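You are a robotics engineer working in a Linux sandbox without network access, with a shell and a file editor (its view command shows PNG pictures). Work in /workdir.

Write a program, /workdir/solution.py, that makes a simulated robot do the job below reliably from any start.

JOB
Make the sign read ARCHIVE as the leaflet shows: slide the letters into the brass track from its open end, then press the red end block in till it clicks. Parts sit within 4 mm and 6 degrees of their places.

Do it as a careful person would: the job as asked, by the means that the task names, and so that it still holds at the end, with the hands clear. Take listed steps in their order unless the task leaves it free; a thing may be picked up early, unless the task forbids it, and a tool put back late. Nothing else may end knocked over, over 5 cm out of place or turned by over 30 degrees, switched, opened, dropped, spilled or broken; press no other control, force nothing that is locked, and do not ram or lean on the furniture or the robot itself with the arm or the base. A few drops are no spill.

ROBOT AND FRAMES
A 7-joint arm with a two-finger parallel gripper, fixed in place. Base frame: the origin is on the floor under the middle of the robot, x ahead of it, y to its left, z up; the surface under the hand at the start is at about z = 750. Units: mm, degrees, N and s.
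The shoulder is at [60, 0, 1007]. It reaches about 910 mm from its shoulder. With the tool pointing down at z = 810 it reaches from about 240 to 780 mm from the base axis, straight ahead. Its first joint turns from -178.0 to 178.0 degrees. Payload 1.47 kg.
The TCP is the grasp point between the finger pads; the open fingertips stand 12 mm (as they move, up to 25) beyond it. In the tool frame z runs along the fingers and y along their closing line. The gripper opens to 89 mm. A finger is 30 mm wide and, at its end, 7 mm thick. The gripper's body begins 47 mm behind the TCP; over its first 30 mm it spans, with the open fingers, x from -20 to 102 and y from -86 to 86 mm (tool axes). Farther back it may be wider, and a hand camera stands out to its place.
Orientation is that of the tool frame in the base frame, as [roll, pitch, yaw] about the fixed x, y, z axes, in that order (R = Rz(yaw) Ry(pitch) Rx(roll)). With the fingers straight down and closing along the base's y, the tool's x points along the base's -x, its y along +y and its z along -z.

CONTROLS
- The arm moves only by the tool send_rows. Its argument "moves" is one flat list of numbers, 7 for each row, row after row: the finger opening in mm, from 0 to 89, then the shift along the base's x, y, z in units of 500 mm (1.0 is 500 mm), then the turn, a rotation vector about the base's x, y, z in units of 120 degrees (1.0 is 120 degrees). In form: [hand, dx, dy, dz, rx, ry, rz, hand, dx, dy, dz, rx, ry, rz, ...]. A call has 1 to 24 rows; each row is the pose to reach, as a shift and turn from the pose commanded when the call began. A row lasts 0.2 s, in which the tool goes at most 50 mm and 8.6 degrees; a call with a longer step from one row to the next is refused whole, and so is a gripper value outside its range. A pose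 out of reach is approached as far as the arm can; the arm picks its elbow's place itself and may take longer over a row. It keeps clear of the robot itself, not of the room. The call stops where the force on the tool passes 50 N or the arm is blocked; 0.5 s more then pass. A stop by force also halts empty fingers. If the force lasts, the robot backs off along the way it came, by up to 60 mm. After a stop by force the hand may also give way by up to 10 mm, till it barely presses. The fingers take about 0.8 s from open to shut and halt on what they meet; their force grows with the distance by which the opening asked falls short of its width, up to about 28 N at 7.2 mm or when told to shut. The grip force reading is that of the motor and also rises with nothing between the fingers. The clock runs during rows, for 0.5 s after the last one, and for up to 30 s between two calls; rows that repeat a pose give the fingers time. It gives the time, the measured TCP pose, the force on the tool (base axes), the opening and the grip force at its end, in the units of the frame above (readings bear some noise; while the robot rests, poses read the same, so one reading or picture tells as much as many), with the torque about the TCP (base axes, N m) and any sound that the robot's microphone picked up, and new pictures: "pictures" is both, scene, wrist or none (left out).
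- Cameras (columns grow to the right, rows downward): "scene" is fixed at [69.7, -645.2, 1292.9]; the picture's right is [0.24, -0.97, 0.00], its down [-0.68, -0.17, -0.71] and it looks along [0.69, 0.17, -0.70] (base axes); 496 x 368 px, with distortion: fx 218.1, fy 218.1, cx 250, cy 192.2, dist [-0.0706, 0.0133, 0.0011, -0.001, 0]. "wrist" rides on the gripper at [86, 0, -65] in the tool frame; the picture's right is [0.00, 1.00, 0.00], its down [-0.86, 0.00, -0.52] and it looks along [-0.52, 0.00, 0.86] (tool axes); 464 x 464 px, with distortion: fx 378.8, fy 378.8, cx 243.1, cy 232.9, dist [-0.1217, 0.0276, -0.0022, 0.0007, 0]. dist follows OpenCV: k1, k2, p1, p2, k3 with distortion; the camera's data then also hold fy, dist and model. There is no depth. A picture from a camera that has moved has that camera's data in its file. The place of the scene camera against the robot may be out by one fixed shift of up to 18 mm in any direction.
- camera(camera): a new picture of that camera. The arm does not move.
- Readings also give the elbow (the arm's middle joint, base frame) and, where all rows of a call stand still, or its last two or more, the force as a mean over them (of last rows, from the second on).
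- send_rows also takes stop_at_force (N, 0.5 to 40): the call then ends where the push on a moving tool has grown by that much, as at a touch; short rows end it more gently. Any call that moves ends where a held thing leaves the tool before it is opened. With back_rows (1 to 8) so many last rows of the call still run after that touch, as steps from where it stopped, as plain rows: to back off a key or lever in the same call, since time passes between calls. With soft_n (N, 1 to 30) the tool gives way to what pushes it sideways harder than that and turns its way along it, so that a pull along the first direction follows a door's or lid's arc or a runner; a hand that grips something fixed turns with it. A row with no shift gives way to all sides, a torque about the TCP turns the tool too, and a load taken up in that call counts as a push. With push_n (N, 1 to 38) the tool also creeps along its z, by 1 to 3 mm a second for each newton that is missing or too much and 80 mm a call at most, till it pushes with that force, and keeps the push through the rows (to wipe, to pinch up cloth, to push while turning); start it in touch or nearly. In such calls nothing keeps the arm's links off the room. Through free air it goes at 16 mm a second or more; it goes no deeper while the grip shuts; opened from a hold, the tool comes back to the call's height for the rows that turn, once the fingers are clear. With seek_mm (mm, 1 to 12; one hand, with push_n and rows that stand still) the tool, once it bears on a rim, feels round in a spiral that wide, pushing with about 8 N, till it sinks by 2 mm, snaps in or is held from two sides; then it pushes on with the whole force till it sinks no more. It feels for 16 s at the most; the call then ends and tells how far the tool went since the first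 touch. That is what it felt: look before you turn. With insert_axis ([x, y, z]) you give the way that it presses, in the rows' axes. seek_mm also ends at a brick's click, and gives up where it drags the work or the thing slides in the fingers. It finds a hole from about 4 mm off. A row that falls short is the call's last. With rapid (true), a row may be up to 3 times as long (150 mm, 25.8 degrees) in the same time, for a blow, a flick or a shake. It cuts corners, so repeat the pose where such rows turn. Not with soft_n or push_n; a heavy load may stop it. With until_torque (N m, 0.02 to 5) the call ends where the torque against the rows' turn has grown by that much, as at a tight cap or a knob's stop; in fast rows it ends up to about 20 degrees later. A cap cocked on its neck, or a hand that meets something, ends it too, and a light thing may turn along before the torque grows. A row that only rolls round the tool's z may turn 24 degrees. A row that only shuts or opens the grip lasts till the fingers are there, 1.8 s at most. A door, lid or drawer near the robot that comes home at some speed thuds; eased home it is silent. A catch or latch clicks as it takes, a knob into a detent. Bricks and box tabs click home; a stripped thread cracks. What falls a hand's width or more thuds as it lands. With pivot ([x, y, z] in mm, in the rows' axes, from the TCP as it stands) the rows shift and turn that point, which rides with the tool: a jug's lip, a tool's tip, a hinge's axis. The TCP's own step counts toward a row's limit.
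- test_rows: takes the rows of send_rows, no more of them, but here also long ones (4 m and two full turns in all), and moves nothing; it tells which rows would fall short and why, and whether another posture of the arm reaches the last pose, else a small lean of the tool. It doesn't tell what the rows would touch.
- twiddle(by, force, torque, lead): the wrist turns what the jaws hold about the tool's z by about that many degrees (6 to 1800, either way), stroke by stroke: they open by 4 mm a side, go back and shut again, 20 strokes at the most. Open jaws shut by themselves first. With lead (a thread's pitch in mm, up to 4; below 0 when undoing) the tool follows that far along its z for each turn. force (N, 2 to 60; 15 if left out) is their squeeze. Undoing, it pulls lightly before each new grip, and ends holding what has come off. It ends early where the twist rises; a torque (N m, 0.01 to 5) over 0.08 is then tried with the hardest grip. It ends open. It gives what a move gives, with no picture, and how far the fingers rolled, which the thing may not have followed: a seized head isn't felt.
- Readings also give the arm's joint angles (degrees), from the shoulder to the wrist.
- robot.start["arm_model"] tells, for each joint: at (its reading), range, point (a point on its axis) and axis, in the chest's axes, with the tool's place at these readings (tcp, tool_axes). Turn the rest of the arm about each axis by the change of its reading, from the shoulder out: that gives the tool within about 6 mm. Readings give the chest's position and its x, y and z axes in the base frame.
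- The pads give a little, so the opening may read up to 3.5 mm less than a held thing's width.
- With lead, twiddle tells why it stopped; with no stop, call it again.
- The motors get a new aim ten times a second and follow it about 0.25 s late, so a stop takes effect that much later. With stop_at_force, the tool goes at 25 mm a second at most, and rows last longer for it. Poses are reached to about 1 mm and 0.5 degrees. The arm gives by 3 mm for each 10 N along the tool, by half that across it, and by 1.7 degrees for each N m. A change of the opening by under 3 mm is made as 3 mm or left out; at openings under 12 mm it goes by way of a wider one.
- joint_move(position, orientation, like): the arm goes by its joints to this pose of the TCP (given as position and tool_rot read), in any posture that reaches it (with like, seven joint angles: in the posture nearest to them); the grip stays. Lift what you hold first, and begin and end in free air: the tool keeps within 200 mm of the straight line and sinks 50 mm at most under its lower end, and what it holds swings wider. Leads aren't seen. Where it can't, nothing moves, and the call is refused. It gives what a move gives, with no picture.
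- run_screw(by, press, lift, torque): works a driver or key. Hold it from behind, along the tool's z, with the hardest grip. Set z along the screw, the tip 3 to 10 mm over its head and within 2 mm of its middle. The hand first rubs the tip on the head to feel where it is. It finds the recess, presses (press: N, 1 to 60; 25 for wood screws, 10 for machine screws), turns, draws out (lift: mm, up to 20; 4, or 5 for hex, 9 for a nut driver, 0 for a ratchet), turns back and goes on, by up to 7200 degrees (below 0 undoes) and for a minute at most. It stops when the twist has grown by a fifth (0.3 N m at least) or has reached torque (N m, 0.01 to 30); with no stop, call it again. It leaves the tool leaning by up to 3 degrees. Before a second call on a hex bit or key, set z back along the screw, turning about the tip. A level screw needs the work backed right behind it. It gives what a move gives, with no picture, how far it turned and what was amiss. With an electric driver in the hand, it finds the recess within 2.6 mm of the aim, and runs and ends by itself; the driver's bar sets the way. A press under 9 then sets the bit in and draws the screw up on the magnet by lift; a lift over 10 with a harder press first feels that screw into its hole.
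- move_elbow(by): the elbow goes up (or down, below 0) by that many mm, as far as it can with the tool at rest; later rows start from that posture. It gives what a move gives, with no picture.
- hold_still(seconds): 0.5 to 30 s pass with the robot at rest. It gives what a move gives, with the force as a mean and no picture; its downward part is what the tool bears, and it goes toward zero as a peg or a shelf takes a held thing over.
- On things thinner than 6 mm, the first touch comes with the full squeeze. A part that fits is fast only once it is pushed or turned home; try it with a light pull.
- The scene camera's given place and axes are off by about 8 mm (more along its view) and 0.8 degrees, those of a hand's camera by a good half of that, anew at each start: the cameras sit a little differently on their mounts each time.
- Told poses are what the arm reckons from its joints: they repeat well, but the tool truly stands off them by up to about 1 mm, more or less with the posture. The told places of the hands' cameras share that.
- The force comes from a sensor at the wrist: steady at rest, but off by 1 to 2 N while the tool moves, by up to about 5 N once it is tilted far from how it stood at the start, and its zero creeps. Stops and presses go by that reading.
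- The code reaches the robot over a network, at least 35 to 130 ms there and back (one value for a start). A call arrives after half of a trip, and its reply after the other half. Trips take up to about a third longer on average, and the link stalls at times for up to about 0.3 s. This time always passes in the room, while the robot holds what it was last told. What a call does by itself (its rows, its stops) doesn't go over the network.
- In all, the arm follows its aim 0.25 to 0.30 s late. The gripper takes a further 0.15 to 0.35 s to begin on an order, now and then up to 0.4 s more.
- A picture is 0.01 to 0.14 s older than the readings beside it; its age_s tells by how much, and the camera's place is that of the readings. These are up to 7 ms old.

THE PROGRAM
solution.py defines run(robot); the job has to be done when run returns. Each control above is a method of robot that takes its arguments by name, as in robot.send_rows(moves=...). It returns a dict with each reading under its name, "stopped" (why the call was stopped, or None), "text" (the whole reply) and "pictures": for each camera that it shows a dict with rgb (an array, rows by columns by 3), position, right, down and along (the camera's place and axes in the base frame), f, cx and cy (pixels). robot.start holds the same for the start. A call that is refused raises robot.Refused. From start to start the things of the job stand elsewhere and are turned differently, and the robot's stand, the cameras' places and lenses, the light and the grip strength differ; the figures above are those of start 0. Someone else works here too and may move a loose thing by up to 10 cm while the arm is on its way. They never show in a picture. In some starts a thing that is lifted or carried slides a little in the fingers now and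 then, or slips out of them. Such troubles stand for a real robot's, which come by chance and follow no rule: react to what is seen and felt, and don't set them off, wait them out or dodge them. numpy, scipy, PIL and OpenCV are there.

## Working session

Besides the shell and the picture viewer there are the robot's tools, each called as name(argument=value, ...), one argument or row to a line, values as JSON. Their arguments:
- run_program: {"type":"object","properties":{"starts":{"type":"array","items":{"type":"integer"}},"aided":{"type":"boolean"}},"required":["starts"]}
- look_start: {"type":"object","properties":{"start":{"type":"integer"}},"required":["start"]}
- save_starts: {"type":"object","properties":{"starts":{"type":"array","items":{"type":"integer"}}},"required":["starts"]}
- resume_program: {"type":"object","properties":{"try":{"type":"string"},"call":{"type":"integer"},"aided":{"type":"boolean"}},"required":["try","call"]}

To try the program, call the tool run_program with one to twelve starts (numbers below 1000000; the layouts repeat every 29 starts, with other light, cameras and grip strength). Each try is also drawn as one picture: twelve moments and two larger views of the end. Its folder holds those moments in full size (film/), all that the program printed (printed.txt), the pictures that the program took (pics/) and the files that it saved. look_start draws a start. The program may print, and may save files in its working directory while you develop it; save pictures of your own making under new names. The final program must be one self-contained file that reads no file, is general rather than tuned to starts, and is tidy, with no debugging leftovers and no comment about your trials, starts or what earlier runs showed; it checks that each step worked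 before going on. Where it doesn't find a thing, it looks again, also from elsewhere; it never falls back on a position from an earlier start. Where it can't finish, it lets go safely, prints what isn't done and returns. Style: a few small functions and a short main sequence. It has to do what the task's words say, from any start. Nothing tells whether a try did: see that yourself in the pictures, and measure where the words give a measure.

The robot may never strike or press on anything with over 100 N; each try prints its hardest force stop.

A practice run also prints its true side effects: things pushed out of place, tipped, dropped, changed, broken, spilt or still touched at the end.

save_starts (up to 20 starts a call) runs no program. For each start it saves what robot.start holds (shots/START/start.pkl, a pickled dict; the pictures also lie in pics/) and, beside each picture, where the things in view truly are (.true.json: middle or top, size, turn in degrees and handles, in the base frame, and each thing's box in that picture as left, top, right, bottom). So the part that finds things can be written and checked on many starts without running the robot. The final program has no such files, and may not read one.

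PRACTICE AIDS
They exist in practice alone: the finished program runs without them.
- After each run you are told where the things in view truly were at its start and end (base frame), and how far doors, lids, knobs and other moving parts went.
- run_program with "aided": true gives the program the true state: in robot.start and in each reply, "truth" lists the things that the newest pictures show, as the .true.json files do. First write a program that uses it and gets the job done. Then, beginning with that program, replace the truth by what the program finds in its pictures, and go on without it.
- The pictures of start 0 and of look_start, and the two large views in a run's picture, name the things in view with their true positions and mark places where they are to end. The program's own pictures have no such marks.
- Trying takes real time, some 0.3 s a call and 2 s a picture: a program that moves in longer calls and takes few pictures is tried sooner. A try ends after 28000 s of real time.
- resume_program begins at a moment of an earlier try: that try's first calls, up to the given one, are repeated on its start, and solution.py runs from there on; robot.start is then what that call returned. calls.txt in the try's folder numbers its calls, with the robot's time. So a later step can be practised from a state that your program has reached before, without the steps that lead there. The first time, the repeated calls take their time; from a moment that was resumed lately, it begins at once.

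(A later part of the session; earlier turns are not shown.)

View /workdir/pics/scene0.png

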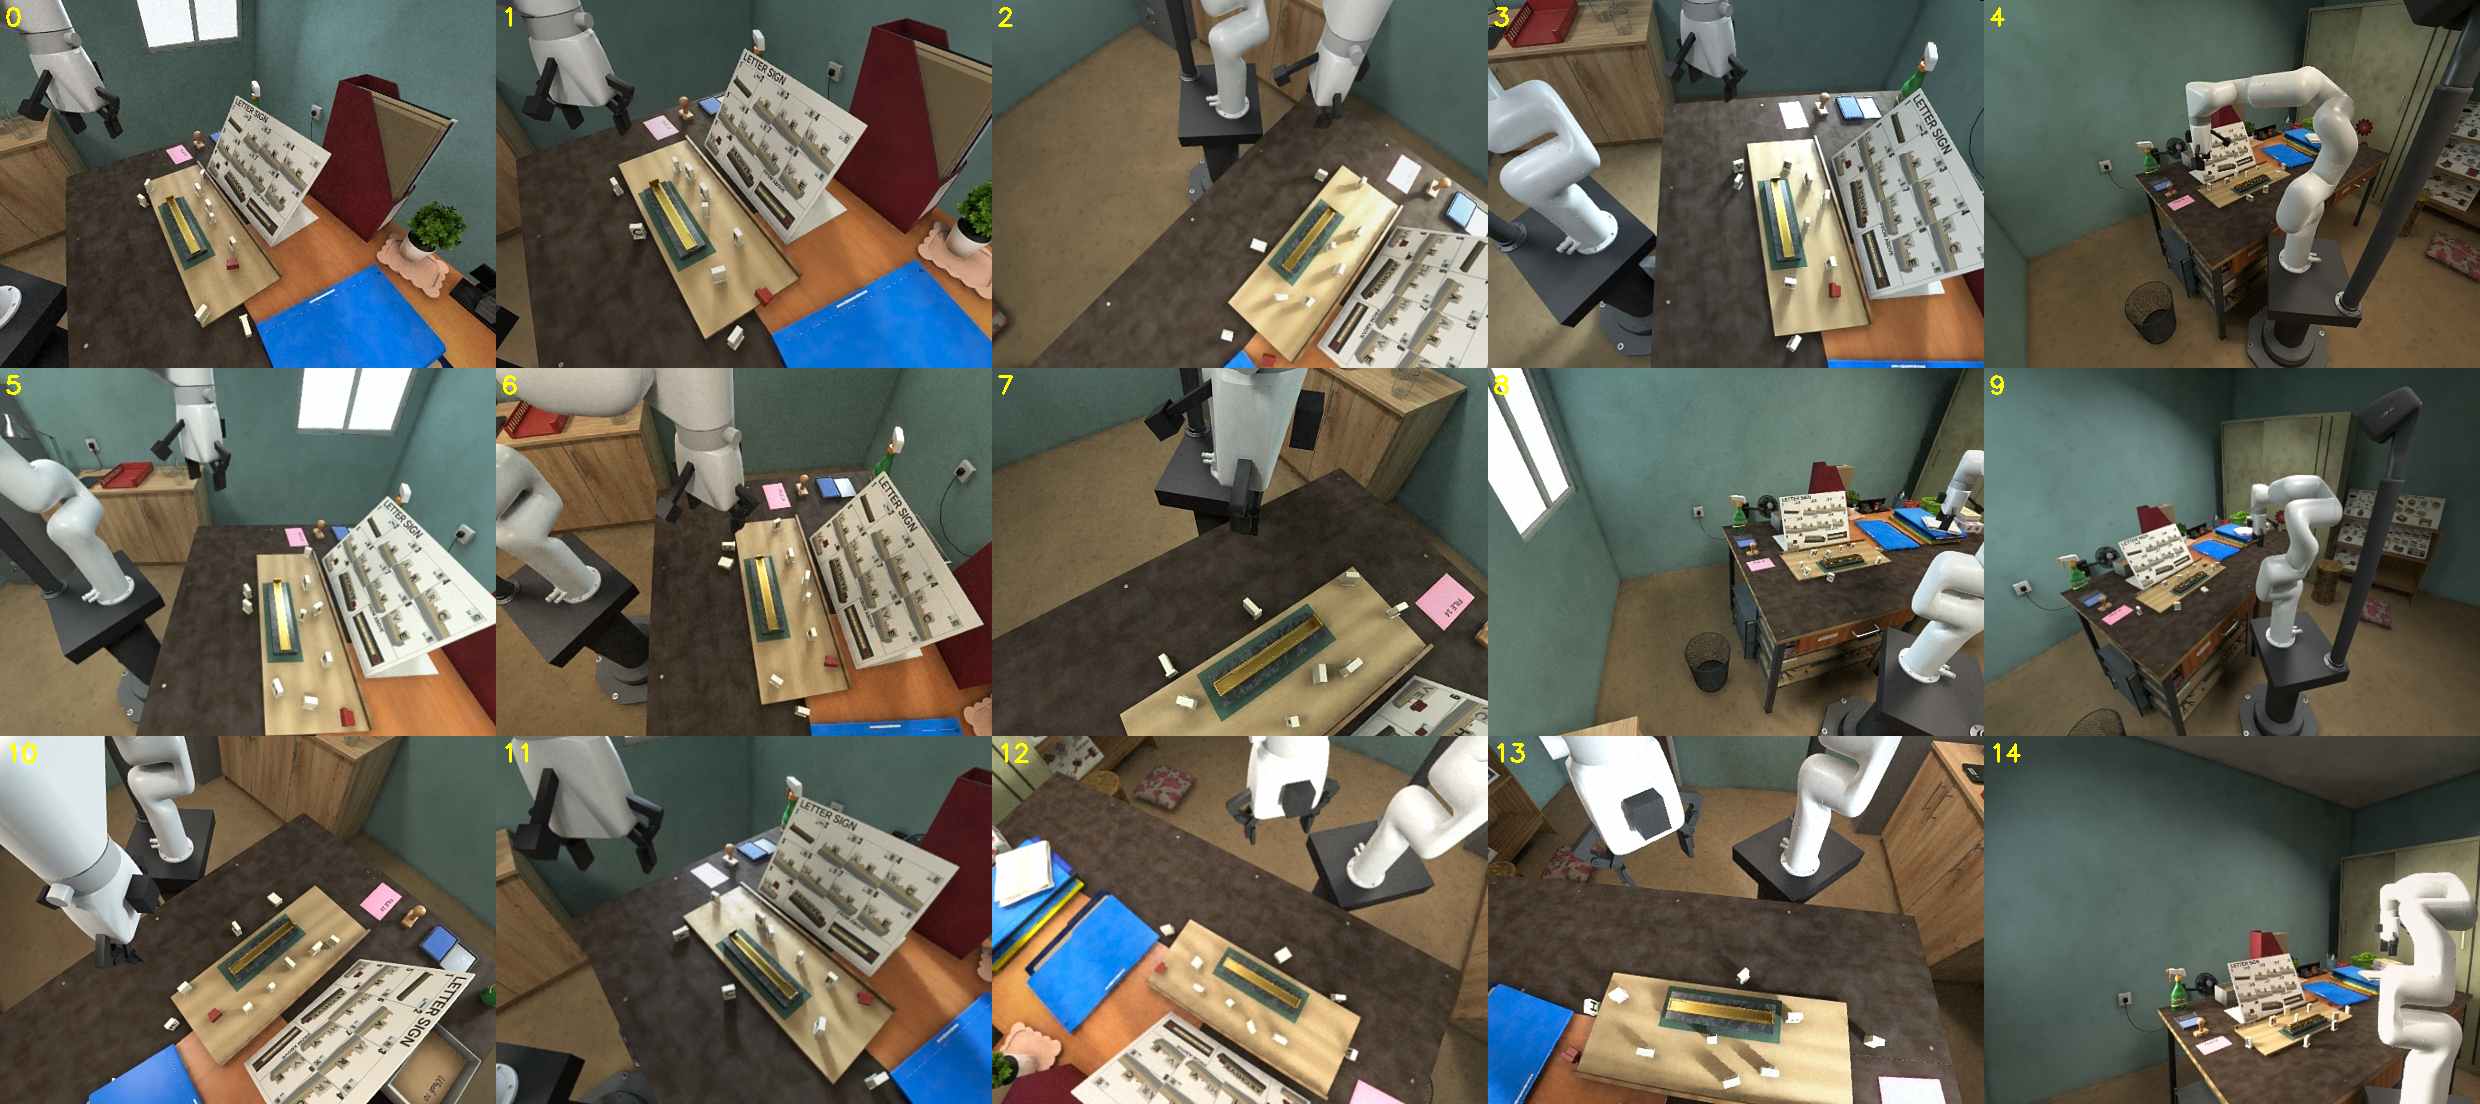

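View /workdir/pics/wrist0.png

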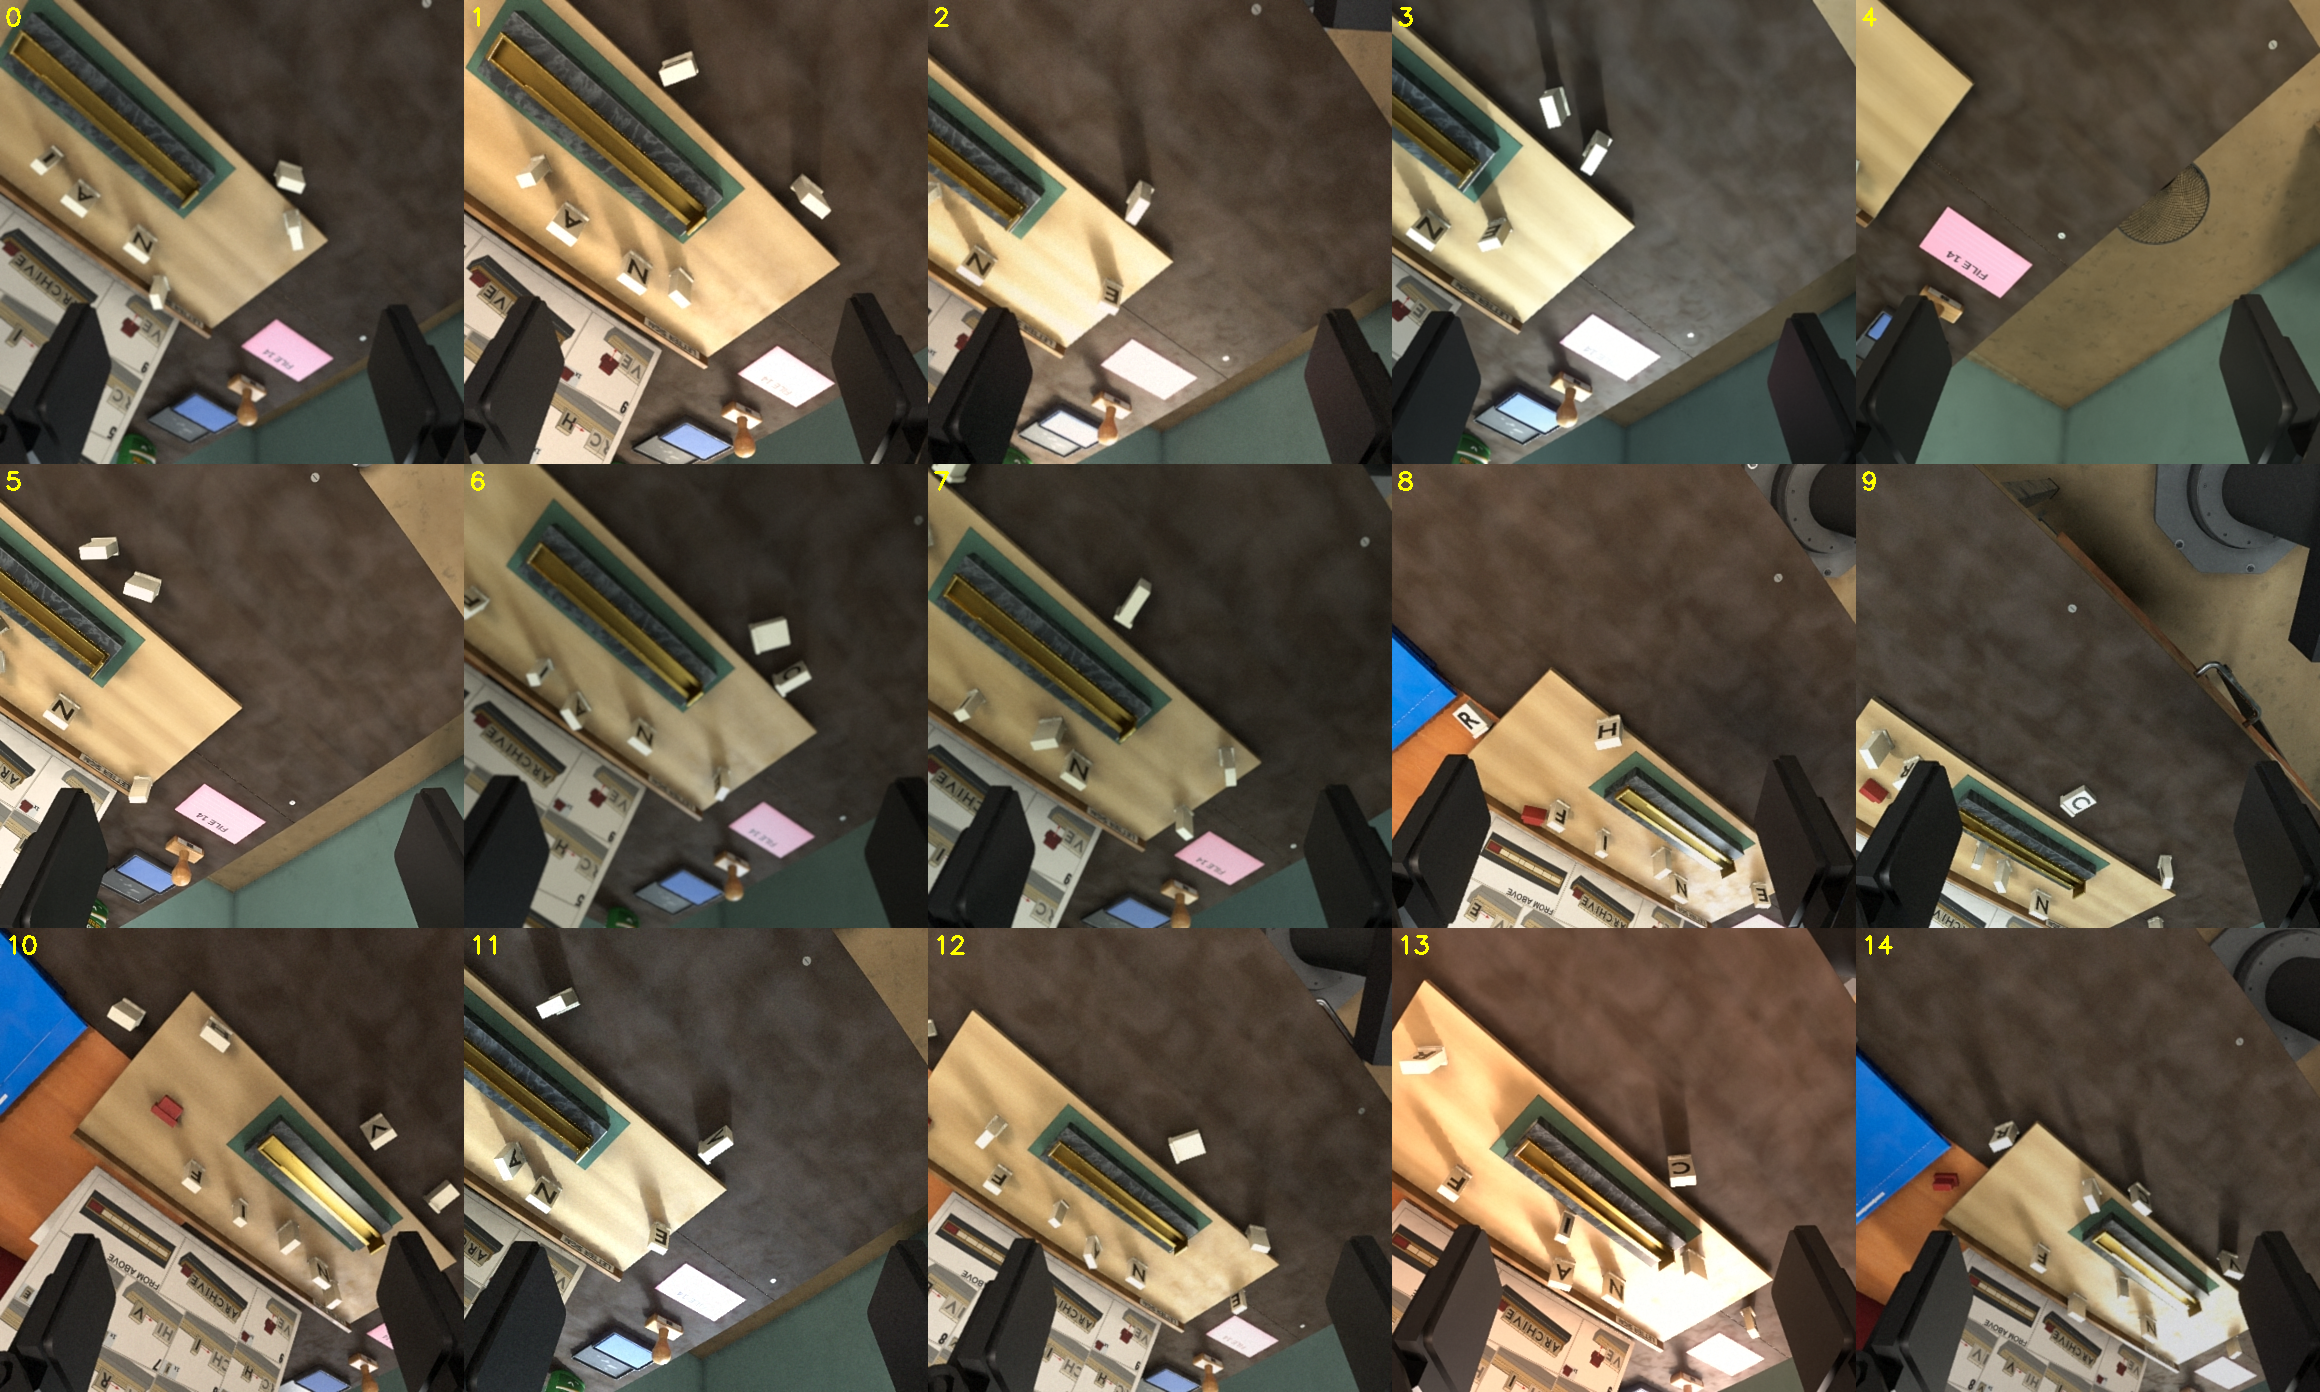

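```bash
cd /workdir; mkdir -p dev; cat > dev/mot.py <<'E'
import numpy as np, cv2, pickle, time
from scipy.spatial.transform import Rotation as Rot
def unit(v): v=np.asarray(v,float); return v/np.linalg.norm(v)
def rz(a): return Rot.from_euler('z',a,degrees=True).as_matrix()
def rx(a): return Rot.from_euler('x',a,degrees=True).as_matrix()
def ry(a): return Rot.from_euler('y',a,degrees=True).as_matrix()
DOWN=np.diag([-1.,1,-1])
class Arm:
    def __init__(s,robot):
        s.r=robot; s.take(robot.start); s.cp=s.p.copy(); s.cR=s.R.copy(); s.g=89 if s.last['gripper_width']>80 else s.last['gripper_width']
    def take(s,d):
        s.last=d; s.p=np.array(d['position'],float); s.R=Rot.from_euler('xyz',d['tool_rot'],degrees=True).as_matrix()
    def go(s,p=None,R=None,g=None,step=45,pics='none',hold=0,**kw):
        p=s.cp if p is None else np.array(p,float); R=s.cR if R is None else R
        if g is not None: s.g=g
        while True:
            dp=p-s.cp; rv=Rot.from_matrix(R@s.cR.T).as_rotvec(degrees=True)
            n=max(1,int(np.ceil(max(np.linalg.norm(dp)/step,np.linalg.norm(rv)/8))))
            m=min(n,24-hold); rows=[]
            for i in list(range(1,m+1))+[m]*hold: rows+=[s.g,*(dp*i/n/500),*(rv*i/n/120)]
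            d=s.r.send_rows(moves=[float(x) for x in rows],pictures=pics if m==n else 'none',**kw); s.take(d)
            s.cp=s.cp+dp*m/n; s.cR=Rot.from_rotvec(rv*m/n,degrees=True).as_matrix()@s.cR
            if d['stopped'] or np.linalg.norm(s.cp-s.p)>8:
                print('STOP',d['text']); s.cp=s.p.copy(); s.cR=s.R.copy(); return d
            if m==n: return d
def campose(target,heading,elev,dist):
    R=rz(heading)@ry(elev-58.9)@DOWN
    al=R@unit([-0.5167,0,0.8562])
    return np.array(target)-al*dist-R@np.array([86,0,-65.]),R
E
cat dev/mot.py > solution.py; cat >> solution.py <<'E'
def run(robot):
    a=Arm(robot)
    T={t['name']:t for t in robot.start['truth']}
    print(robot.start['truth'])
    B=np.array(T['sign base']['centre']); RB=rz(-135)
    L=np.array([614,-548,883.])
    def look(t,h,e,d):
        p,R=campose(t,h,e,d); r=a.go(p,R,pics='wrist'); print(np.round(p),r['text'])
    look(L+RB@[0,-30,0],-45,35,450)
    for dx,dz in((-110,60),(110,60),(110,-60),(0,-60),(-110,-60)):
        look(L+RB@[dx,-30+dz*.5,dz],-45,35,220)
    look(B,-45,60,260)
    look(B+RB@[85,0,0],-45,59,165)
    look(B+RB@[-85,0,0],-45,59,165)
    look(B+RB@[85,0,0],-45,85,165)
    look(B+RB@[85,0,0],45,59,165)
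    look(B+RB@[85,0,0],45,35,180)
    look(B+RB@[85,0,0],-45,59,260)
    look(B+RB@[85,0,0],-45,30,180)
    E=np.array(T['end block']['centre'])
    look(E,-45,59,200)
    look(E,-45,59,165)
    look(E,-135,59,165)
    E=np.array(T['letter r tile']['centre'])
    look(E,-135,59,200)
    look(E,-90,88,150)
    look(E,-148+90,59,160)
    look(E,-148,59,160)
E
```

```text
(no output)
```

run_program(
  starts=[0],
  aided=true,
)

```text
start 0: the program ran to its end; ended at 40 s after 21 calls; force stops 0; side effects: none; picture: runs/004_start0/film.png
truly, at the start (base frame, mm): letter a tile middle [484.0, -421.0, 782.0], turned -135.0 degrees; letter r tile middle [188.0, -616.0, 763.0], turned -148.0 degrees; letter c tile middle [465.0, -188.0, 770.0], turned 71.0 degrees; letter h tile middle [185.0, -518.0, 782.0], turned 161.0 degrees; letter i tile middle [439.0, -449.0, 782.0], turned -141.0 degrees; letter v tile middle [524.0, -180.0, 782.0], turned -166.0 degrees; letter e tile middle [617.0, -347.0, 782.0], turned 6.0 degrees; end block middle [320.0, -546.0, 770.0], turned 114.0 degrees; sign base middle [398.0, -370.0, 785.0], turned -135.0 degrees; letter n tile middle [545.0, -361.0, 782.0], turned -135.0 degrees; sign parts board middle [435.0, -407.0, 764.0], turned -135.0 degrees; letter f tile middle [371.0, -534.0, 782.0], turned -135.0 degrees; sign leaflet middle [614.0, -548.0, 883.0], turned -133.0 degrees
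truly, at the end (base frame, mm): letter r tile middle [188.0, -616.0, 763.0], turned -148.0 degrees; letter h tile middle [185.0, -518.0, 782.0], turned 161.0 degrees; letter e tile middle [617.0, -347.0, 782.0], turned 6.0 degrees; white-clipped folder middle [213.0, -842.0, 763.0], turned -143.0 degrees; white-clipped folder cover middle [199.0, -846.0, 766.0], turned to -0.0 degrees (shut 0.0, open 182.0); manila folder cover middle [181.0, -846.0, 759.0], turned to -0.0 degrees (shut 0.0, open 182.0); navy folder middle [175.0, -860.0, 752.0], turned -142.0 degrees; navy folder cover middle [162.0, -866.0, 754.0], turned to -0.0 degrees (shut 0.0, open 182.0); sign base middle [398.0, -370.0, 785.0], turned -135.0 degrees; sign parts board middle [435.0, -407.0, 764.0], turned -135.0 degrees; sign leaflet middle [614.0, -548.0, 883.0], turned -133.0 degrees
truly, parts that move: white-clipped folder cover turns from 0 (shut) to 182 (open) degrees: -0 at the start, -0 to -0 on the way, -0 at the end; manila folder cover turns from 0 (shut) to 182 (open) degrees: -0 at the start, -0 to -0 on the way, -0 at the end; navy folder cover turns from 0 (shut) to 182 (open) degrees: -0 at the start, -0 to -0 on the way, -0 at the end
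9, 0.0, 82.9]
contact_force: [0.1, 0.1, 0.2]
ft_torque: [-0.02, 0.01, 0.0]
gripper_width: 88.7
finger_force: 0.1
joint angles: [-31.3, 86.5, -102.6, 80.0, 88.6, 103.0, 165.2]
elbow: [283.0, -195.1, 1036.0]
joints allow a turn about the tool's z of: [10.0, -340.0]
chest position: [-0.1, 0.0, 1006.8]
chest axes: [[1.0, 0.0, 0.0], [0.0, 1.0, 0.0], [0.0, 0.0, 1.0]]
STOP t: 36.0
position: [195.7, -632.0, 837.2]
tool_rot: [172.0, -15.0, 109.9]
contact_force: [-0.3, 0.2, -0.2]
ft_torque: [-0.04, -0.03, -0.03]
gripper_width: 88.7
finger_force: 0.1
joint angles: [-71.4, 82.1, -89.6, 18.0, 90.0, 114.1, 162.4]
elbow: [102.9, -292.0, 1047.1]
out of reach, approached as far as the arm can: row 5 (row 5: the arm is stretched; short by 11.0 mm and 7.0 degrees)
joints allow a turn about the tool's z of: [10.0, -340.0]
chest position: [-0.1, 0.0, 1006.8]
chest axes: [[1.0, 0.0, 0.0], [0.0, 1.0, 0.0], [0.0, 0.0, 1.0]]
[ 188. -654.  814.] t: 36.0
position: [195.7, -632.0, 837.2]
tool_rot: [172.0, -15.0, 109.9]
contact_force: [-0.3, 0.2, -0.2]
ft_torque: [-0.04, -0.03, -0.03]
gripper_width: 88.7
finger_force: 0.1
joint angles: [-71.4, 82.1, -89.6, 18.0, 90.0, 114.1, 162.4]
elbow: [102.9, -292.0, 1047.1]
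out of reach, approached as far as the arm can: row 5 (row 5: the arm is stretched; short by 11.0 mm and 7.0 degrees)
joints allow a turn about the tool's z of: [10.0, -340.0]
chest position: [-0.1, 0.0, 1006.8]
chest axes: [[1.0, 0.0, 0.0], [0.0, 1.0, 0.0], [0.0, 0.0, 1.0]]
[ 190. -619.  835.] t: 38.1
position: [187.7, -619.2, 835.1]
tool_rot: [179.8, -0.3, 122.0]
contact_force: [-0.2, 0.7, 0.4]
ft_torque: [-0.11, -0.04, 0.0]
gripper_width: 88.7
finger_force: 0.1
joint angles: [-34.2, 86.9, -98.0, 77.6, 88.5, 98.7, 125.8]
elbow: [272.2, -206.9, 1030.1]
joints allow a turn about the tool's z of: [40.0, -300.0]
chest position: [-0.1, 0.0, 1006.8]
chest axes: [[1.0, 0.0, 0.0], [0.0, 1.0, 0.0], [0.0, 0.0, 1.0]]
[ 185. -618.  835.] t: 40.4
position: [185.0, -618.6, 834.1]
tool_rot: [179.8, -0.1, 71.9]
contact_force: [-0.2, -0.2, 0.1]
ft_torque: [0.03, -0.04, 0.0]
gripper_width: 88.7
finger_force: 0.1
joint angles: [-34.2, 88.3, -99.4, 78.5, 90.4, 99.7, 175.2]
elbow: [272.9, -206.8, 1024.1]
out of reach, approached as far as the arm can: row 8 (row 8: joint 7 at its end (1 is at the shoulder); short by 0.0 mm and 10.0 degrees)
joints allow a turn about the tool's z of: [0.0, -350.0]
chest position: [-0.1, 0.0, 1006.8]
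chest axes: [[1.0, 0.0, 0.0], [0.0, 1.0, 0.0], [0.0, 0.0, 1.0]]
```

```bash
cd /workdir; ls runs/004_start0 runs/004_start0/pics; cat > dev/mont.py <<'E'
import sys,cv2,numpy as np,os
def mont(files,out,cols=3,scale=1):
    ims=[]
    for f in files:
        im=cv2.imread(f) if isinstance(f,str) else f
        im=cv2.resize(im,None,fx=scale,fy=scale,interpolation=cv2.INTER_CUBIC if scale>=1 else cv2.INTER_AREA)
        if isinstance(f,str): cv2.putText(im,os.path.basename(f)[:3],(3,16),0,0.55,(0,255,255),2)
        ims.append(im)
    H=max(i.shape[0] for i in ims);W=max(i.shape[1] for i in ims)
    ims=[cv2.copyMakeBorder(i,0,H-i.shape[0],0,W-i.shape[1],0) for i in ims]
    while len(ims)%cols: ims.append(ims[0]*0)
    cv2.imwrite(out,np.vstack([np.hstack(ims[i:i+cols]) for i in range(0,len(ims),cols)]))
if __name__=='__main__':
    mont(sys.argv[4:],sys.argv[1],int(sys.argv[2]),float(sys.argv[3]))
E
cd runs/004_start0/pics; python3 /workdir/dev/mont.py /workdir/pics/a.png 3 1.4 00[1-6]_wrist.png;  python3 /workdir/dev/mont.py /workdir/pics/b.png 3 1.4 00[7-9]_wrist.png 01[0-2]_wrist.png; python3 /workdir/dev/mont.py /workdir/pics/c.png 3 1.2 01[3-9]_wrist.png 02*_wrist.png; grep -E "^\[|joint angles|STOP|out of" ../printed.txt | tail -n +2| cut -c1-150
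```

```text
runs/004_start0:
calls.txt
film
film.png
pics
printed.txt
solution.py

runs/004_start0/pics:
000_scene.json
000_scene.png
000_wrist.json
000_wrist.png
001_wrist.json
001_wrist.png
002_wrist.json
002_wrist.png
003_wrist.json
003_wrist.png
005_wrist.json
005_wrist.png
006_wrist.json
006_wrist.png
007_wrist.json
007_wrist.png
008_wrist.json
008_wrist.png
010_wrist.json
010_wrist.png
011_wrist.json
011_wrist.png
012_wrist.json
012_wrist.png
013_wrist.json
013_wrist.png
015_wrist.json
015_wrist.png
016_wrist.json
016_wrist.png
017_wrist.json
017_wrist.png
019_wrist.json
019_wrist.png
020_wrist.json
020_wrist.png
021_wrist.json
021_wrist.png
023_wrist.json
023_wrist.png
024_wrist.json
024_wrist.png
025_wrist.json
025_wrist.png
027_wrist.json
027_wrist.png
[ 406. -340. 1116.] t: 2.1
joint angles: [-63.7, -17.7, 16.4, 118.1, 7.1, 55.1, 175.2]
[ 639. -417. 1045.] t: 4.2
joint angles: [-175.2, -50.5, 107.9, 68.0, 52.5, 67.9, 166.8]
STOP t: 5.3
joint angles: [-175.5, -61.8, 89.1, 69.2, 72.6, 78.2, 157.5]
out of reach, approached as far as the arm can: row 2 (row 2: joint 1 at its end (1 is at the shoulder); short by 45.0 mm and 0.0 degrees)
[ 483. -573. 1045.] t: 5.3
joint angles: [-175.5, -61.8, 89.1, 69.2, 72.6, 78.2, 157.5]
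out of reach, approached as far as the arm can: row 2 (row 2: joint 1 at its end (1 is at the shoulder); short by 45.0 mm and 0.0 degrees)
STOP t: 7.0
joint angles: [-175.3, -67.1, 88.9, 95.1, 84.9, 72.4, 131.3]
out of reach, approached as far as the arm can: row 5 (row 5: joint 1 at its end (1 is at the shoulder); short by 33.0 mm and 0.0 degrees)
[ 441. -530.  925.] t: 7.0
joint angles: [-175.3, -67.1, 88.9, 95.1, 84.9, 72.4, 131.3]
out of reach, approached as far as the arm can: row 5 (row 5: joint 1 at its end (1 is at the shoulder); short by 33.0 mm and 0.0 degrees)
[ 518. -452.  925.] t: 8.0
joint angles: [-164.1, -68.8, 88.7, 99.8, 84.6, 69.4, 138.1]
[ 596. -375.  925.] t: 9.2
joint angles: [-155.1, -71.9, 87.8, 96.8, 83.1, 68.9, 150.7]
[ 366. -338.  944.] t: 11.0
joint angles: [-151.1, -63.1, 75.2, 116.3, 59.1, 90.9, 133.9]
[ 339. -431.  861.] t: 12.2
joint angles: [-170.3, -65.3, 90.3, 110.1, 66.5, 81.8, 126.3]
[ 459. -311.  861.] t: 13.6
joint angles: [-149.5, -67.7, 88.2, 112.0, 68.3, 83.4, 144.4]
STOP t: 15.5
joint angles: [-175.2, -68.4, 94.7, 91.0, 58.9, 97.1, 140.5]
out of reach, approached as far as the arm can: row 3 (row 3: joint 1 at its end (1 is at the shoulder); short by 30.0 mm and 4.0 degrees)
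[ 362. -454.  853.] t: 15.5
joint angles: [-175.2, -68.4, 94.7, 91.0, 58.9, 97.1, 140.5]
out of reach, approached as far as the arm can: row 3 (row 3: joint 1 at its end (1 is at the shoulder); short by 30.0 mm and 4.0 degrees)
[ 339. -429.  861.] t: 19.3
joint angles: [-170.6, -52.9, 97.7, 111.9, 56.8, 70.9, 40.8]
STOP t: 20.2
joint angles: [-175.3, -63.8, 91.2, 108.4, 68.6, 85.9, 33.3]
out of reach, approached as far as the arm can: row 1 (row 1: joint 1 at its end (1 is at the shoulder); short by 4.0 mm and 2.0 degrees)
[ 308. -460.  864.] t: 20.2
joint angles: [-175.3, -63.8, 91.2, 108.4, 68.6, 85.9, 33.3]
out of reach, approached as far as the arm can: row 1 (row 1: joint 1 at its end (1 is at the shoulder); short by 4.0 mm and 2.0 degrees)
[ 304. -396.  943.] t: 23.2
joint angles: [-165.4, -72.3, 72.3, 114.6, 66.4, 97.6, 120.5]
[ 303. -395.  860.] t: 24.6
joint angles: [-150.2, -78.0, 81.4, 144.0, 103.6, 76.1, 105.9]
[ 308. -534.  876.] t: 28.1
joint angles: [-85.4, 30.1, 24.9, 94.4, -14.5, 58.9, 168.9]
[ 321. -547.  846.] t: 29.2
joint angles: [-84.3, 35.9, 25.1, 90.9, -17.4, 57.1, 170.9]
[ 319. -547.  846.] t: 32.1
joint angles: [-15.9, 89.7, -102.4, 85.9, 90.5, 102.4, 175.2]
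out of reach, approached as far as the arm can: row 8 (row 8: joint 7 at its end (1 is at the shoulder); short by 0.0 mm and 8.0 degrees)
[ 200. -604.  869.] t: 34.2
joint angles: [-31.3, 86.5, -102.6, 80.0, 88.6, 103.0, 165.2]
STOP t: 36.0
joint angles: [-71.4, 82.1, -89.6, 18.0, 90.0, 114.1, 162.4]
out of reach, approached as far as the arm can: row 5 (row 5: the arm is stretched; short by 11.0 mm and 7.0 degrees)
[ 188. -654.  814.] t: 36.0
joint angles: [-71.4, 82.1, -89.6, 18.0, 90.0, 114.1, 162.4]
out of reach, approached as far as the arm can: row 5 (row 5: the arm is stretched; short by 11.0 mm and 7.0 degrees)
[ 190. -619.  835.] t: 38.1
joint angles: [-34.2, 86.9, -98.0, 77.6, 88.5, 98.7, 125.8]
[ 185. -618.  835.] t: 40.4
joint angles: [-34.2, 88.3, -99.4, 78.5, 90.4, 99.7, 175.2]
out of reach, approached as far as the arm can: row 8 (row 8: joint 7 at its end (1 is at the shoulder); short by 0.0 mm and 10.0 degrees)
```

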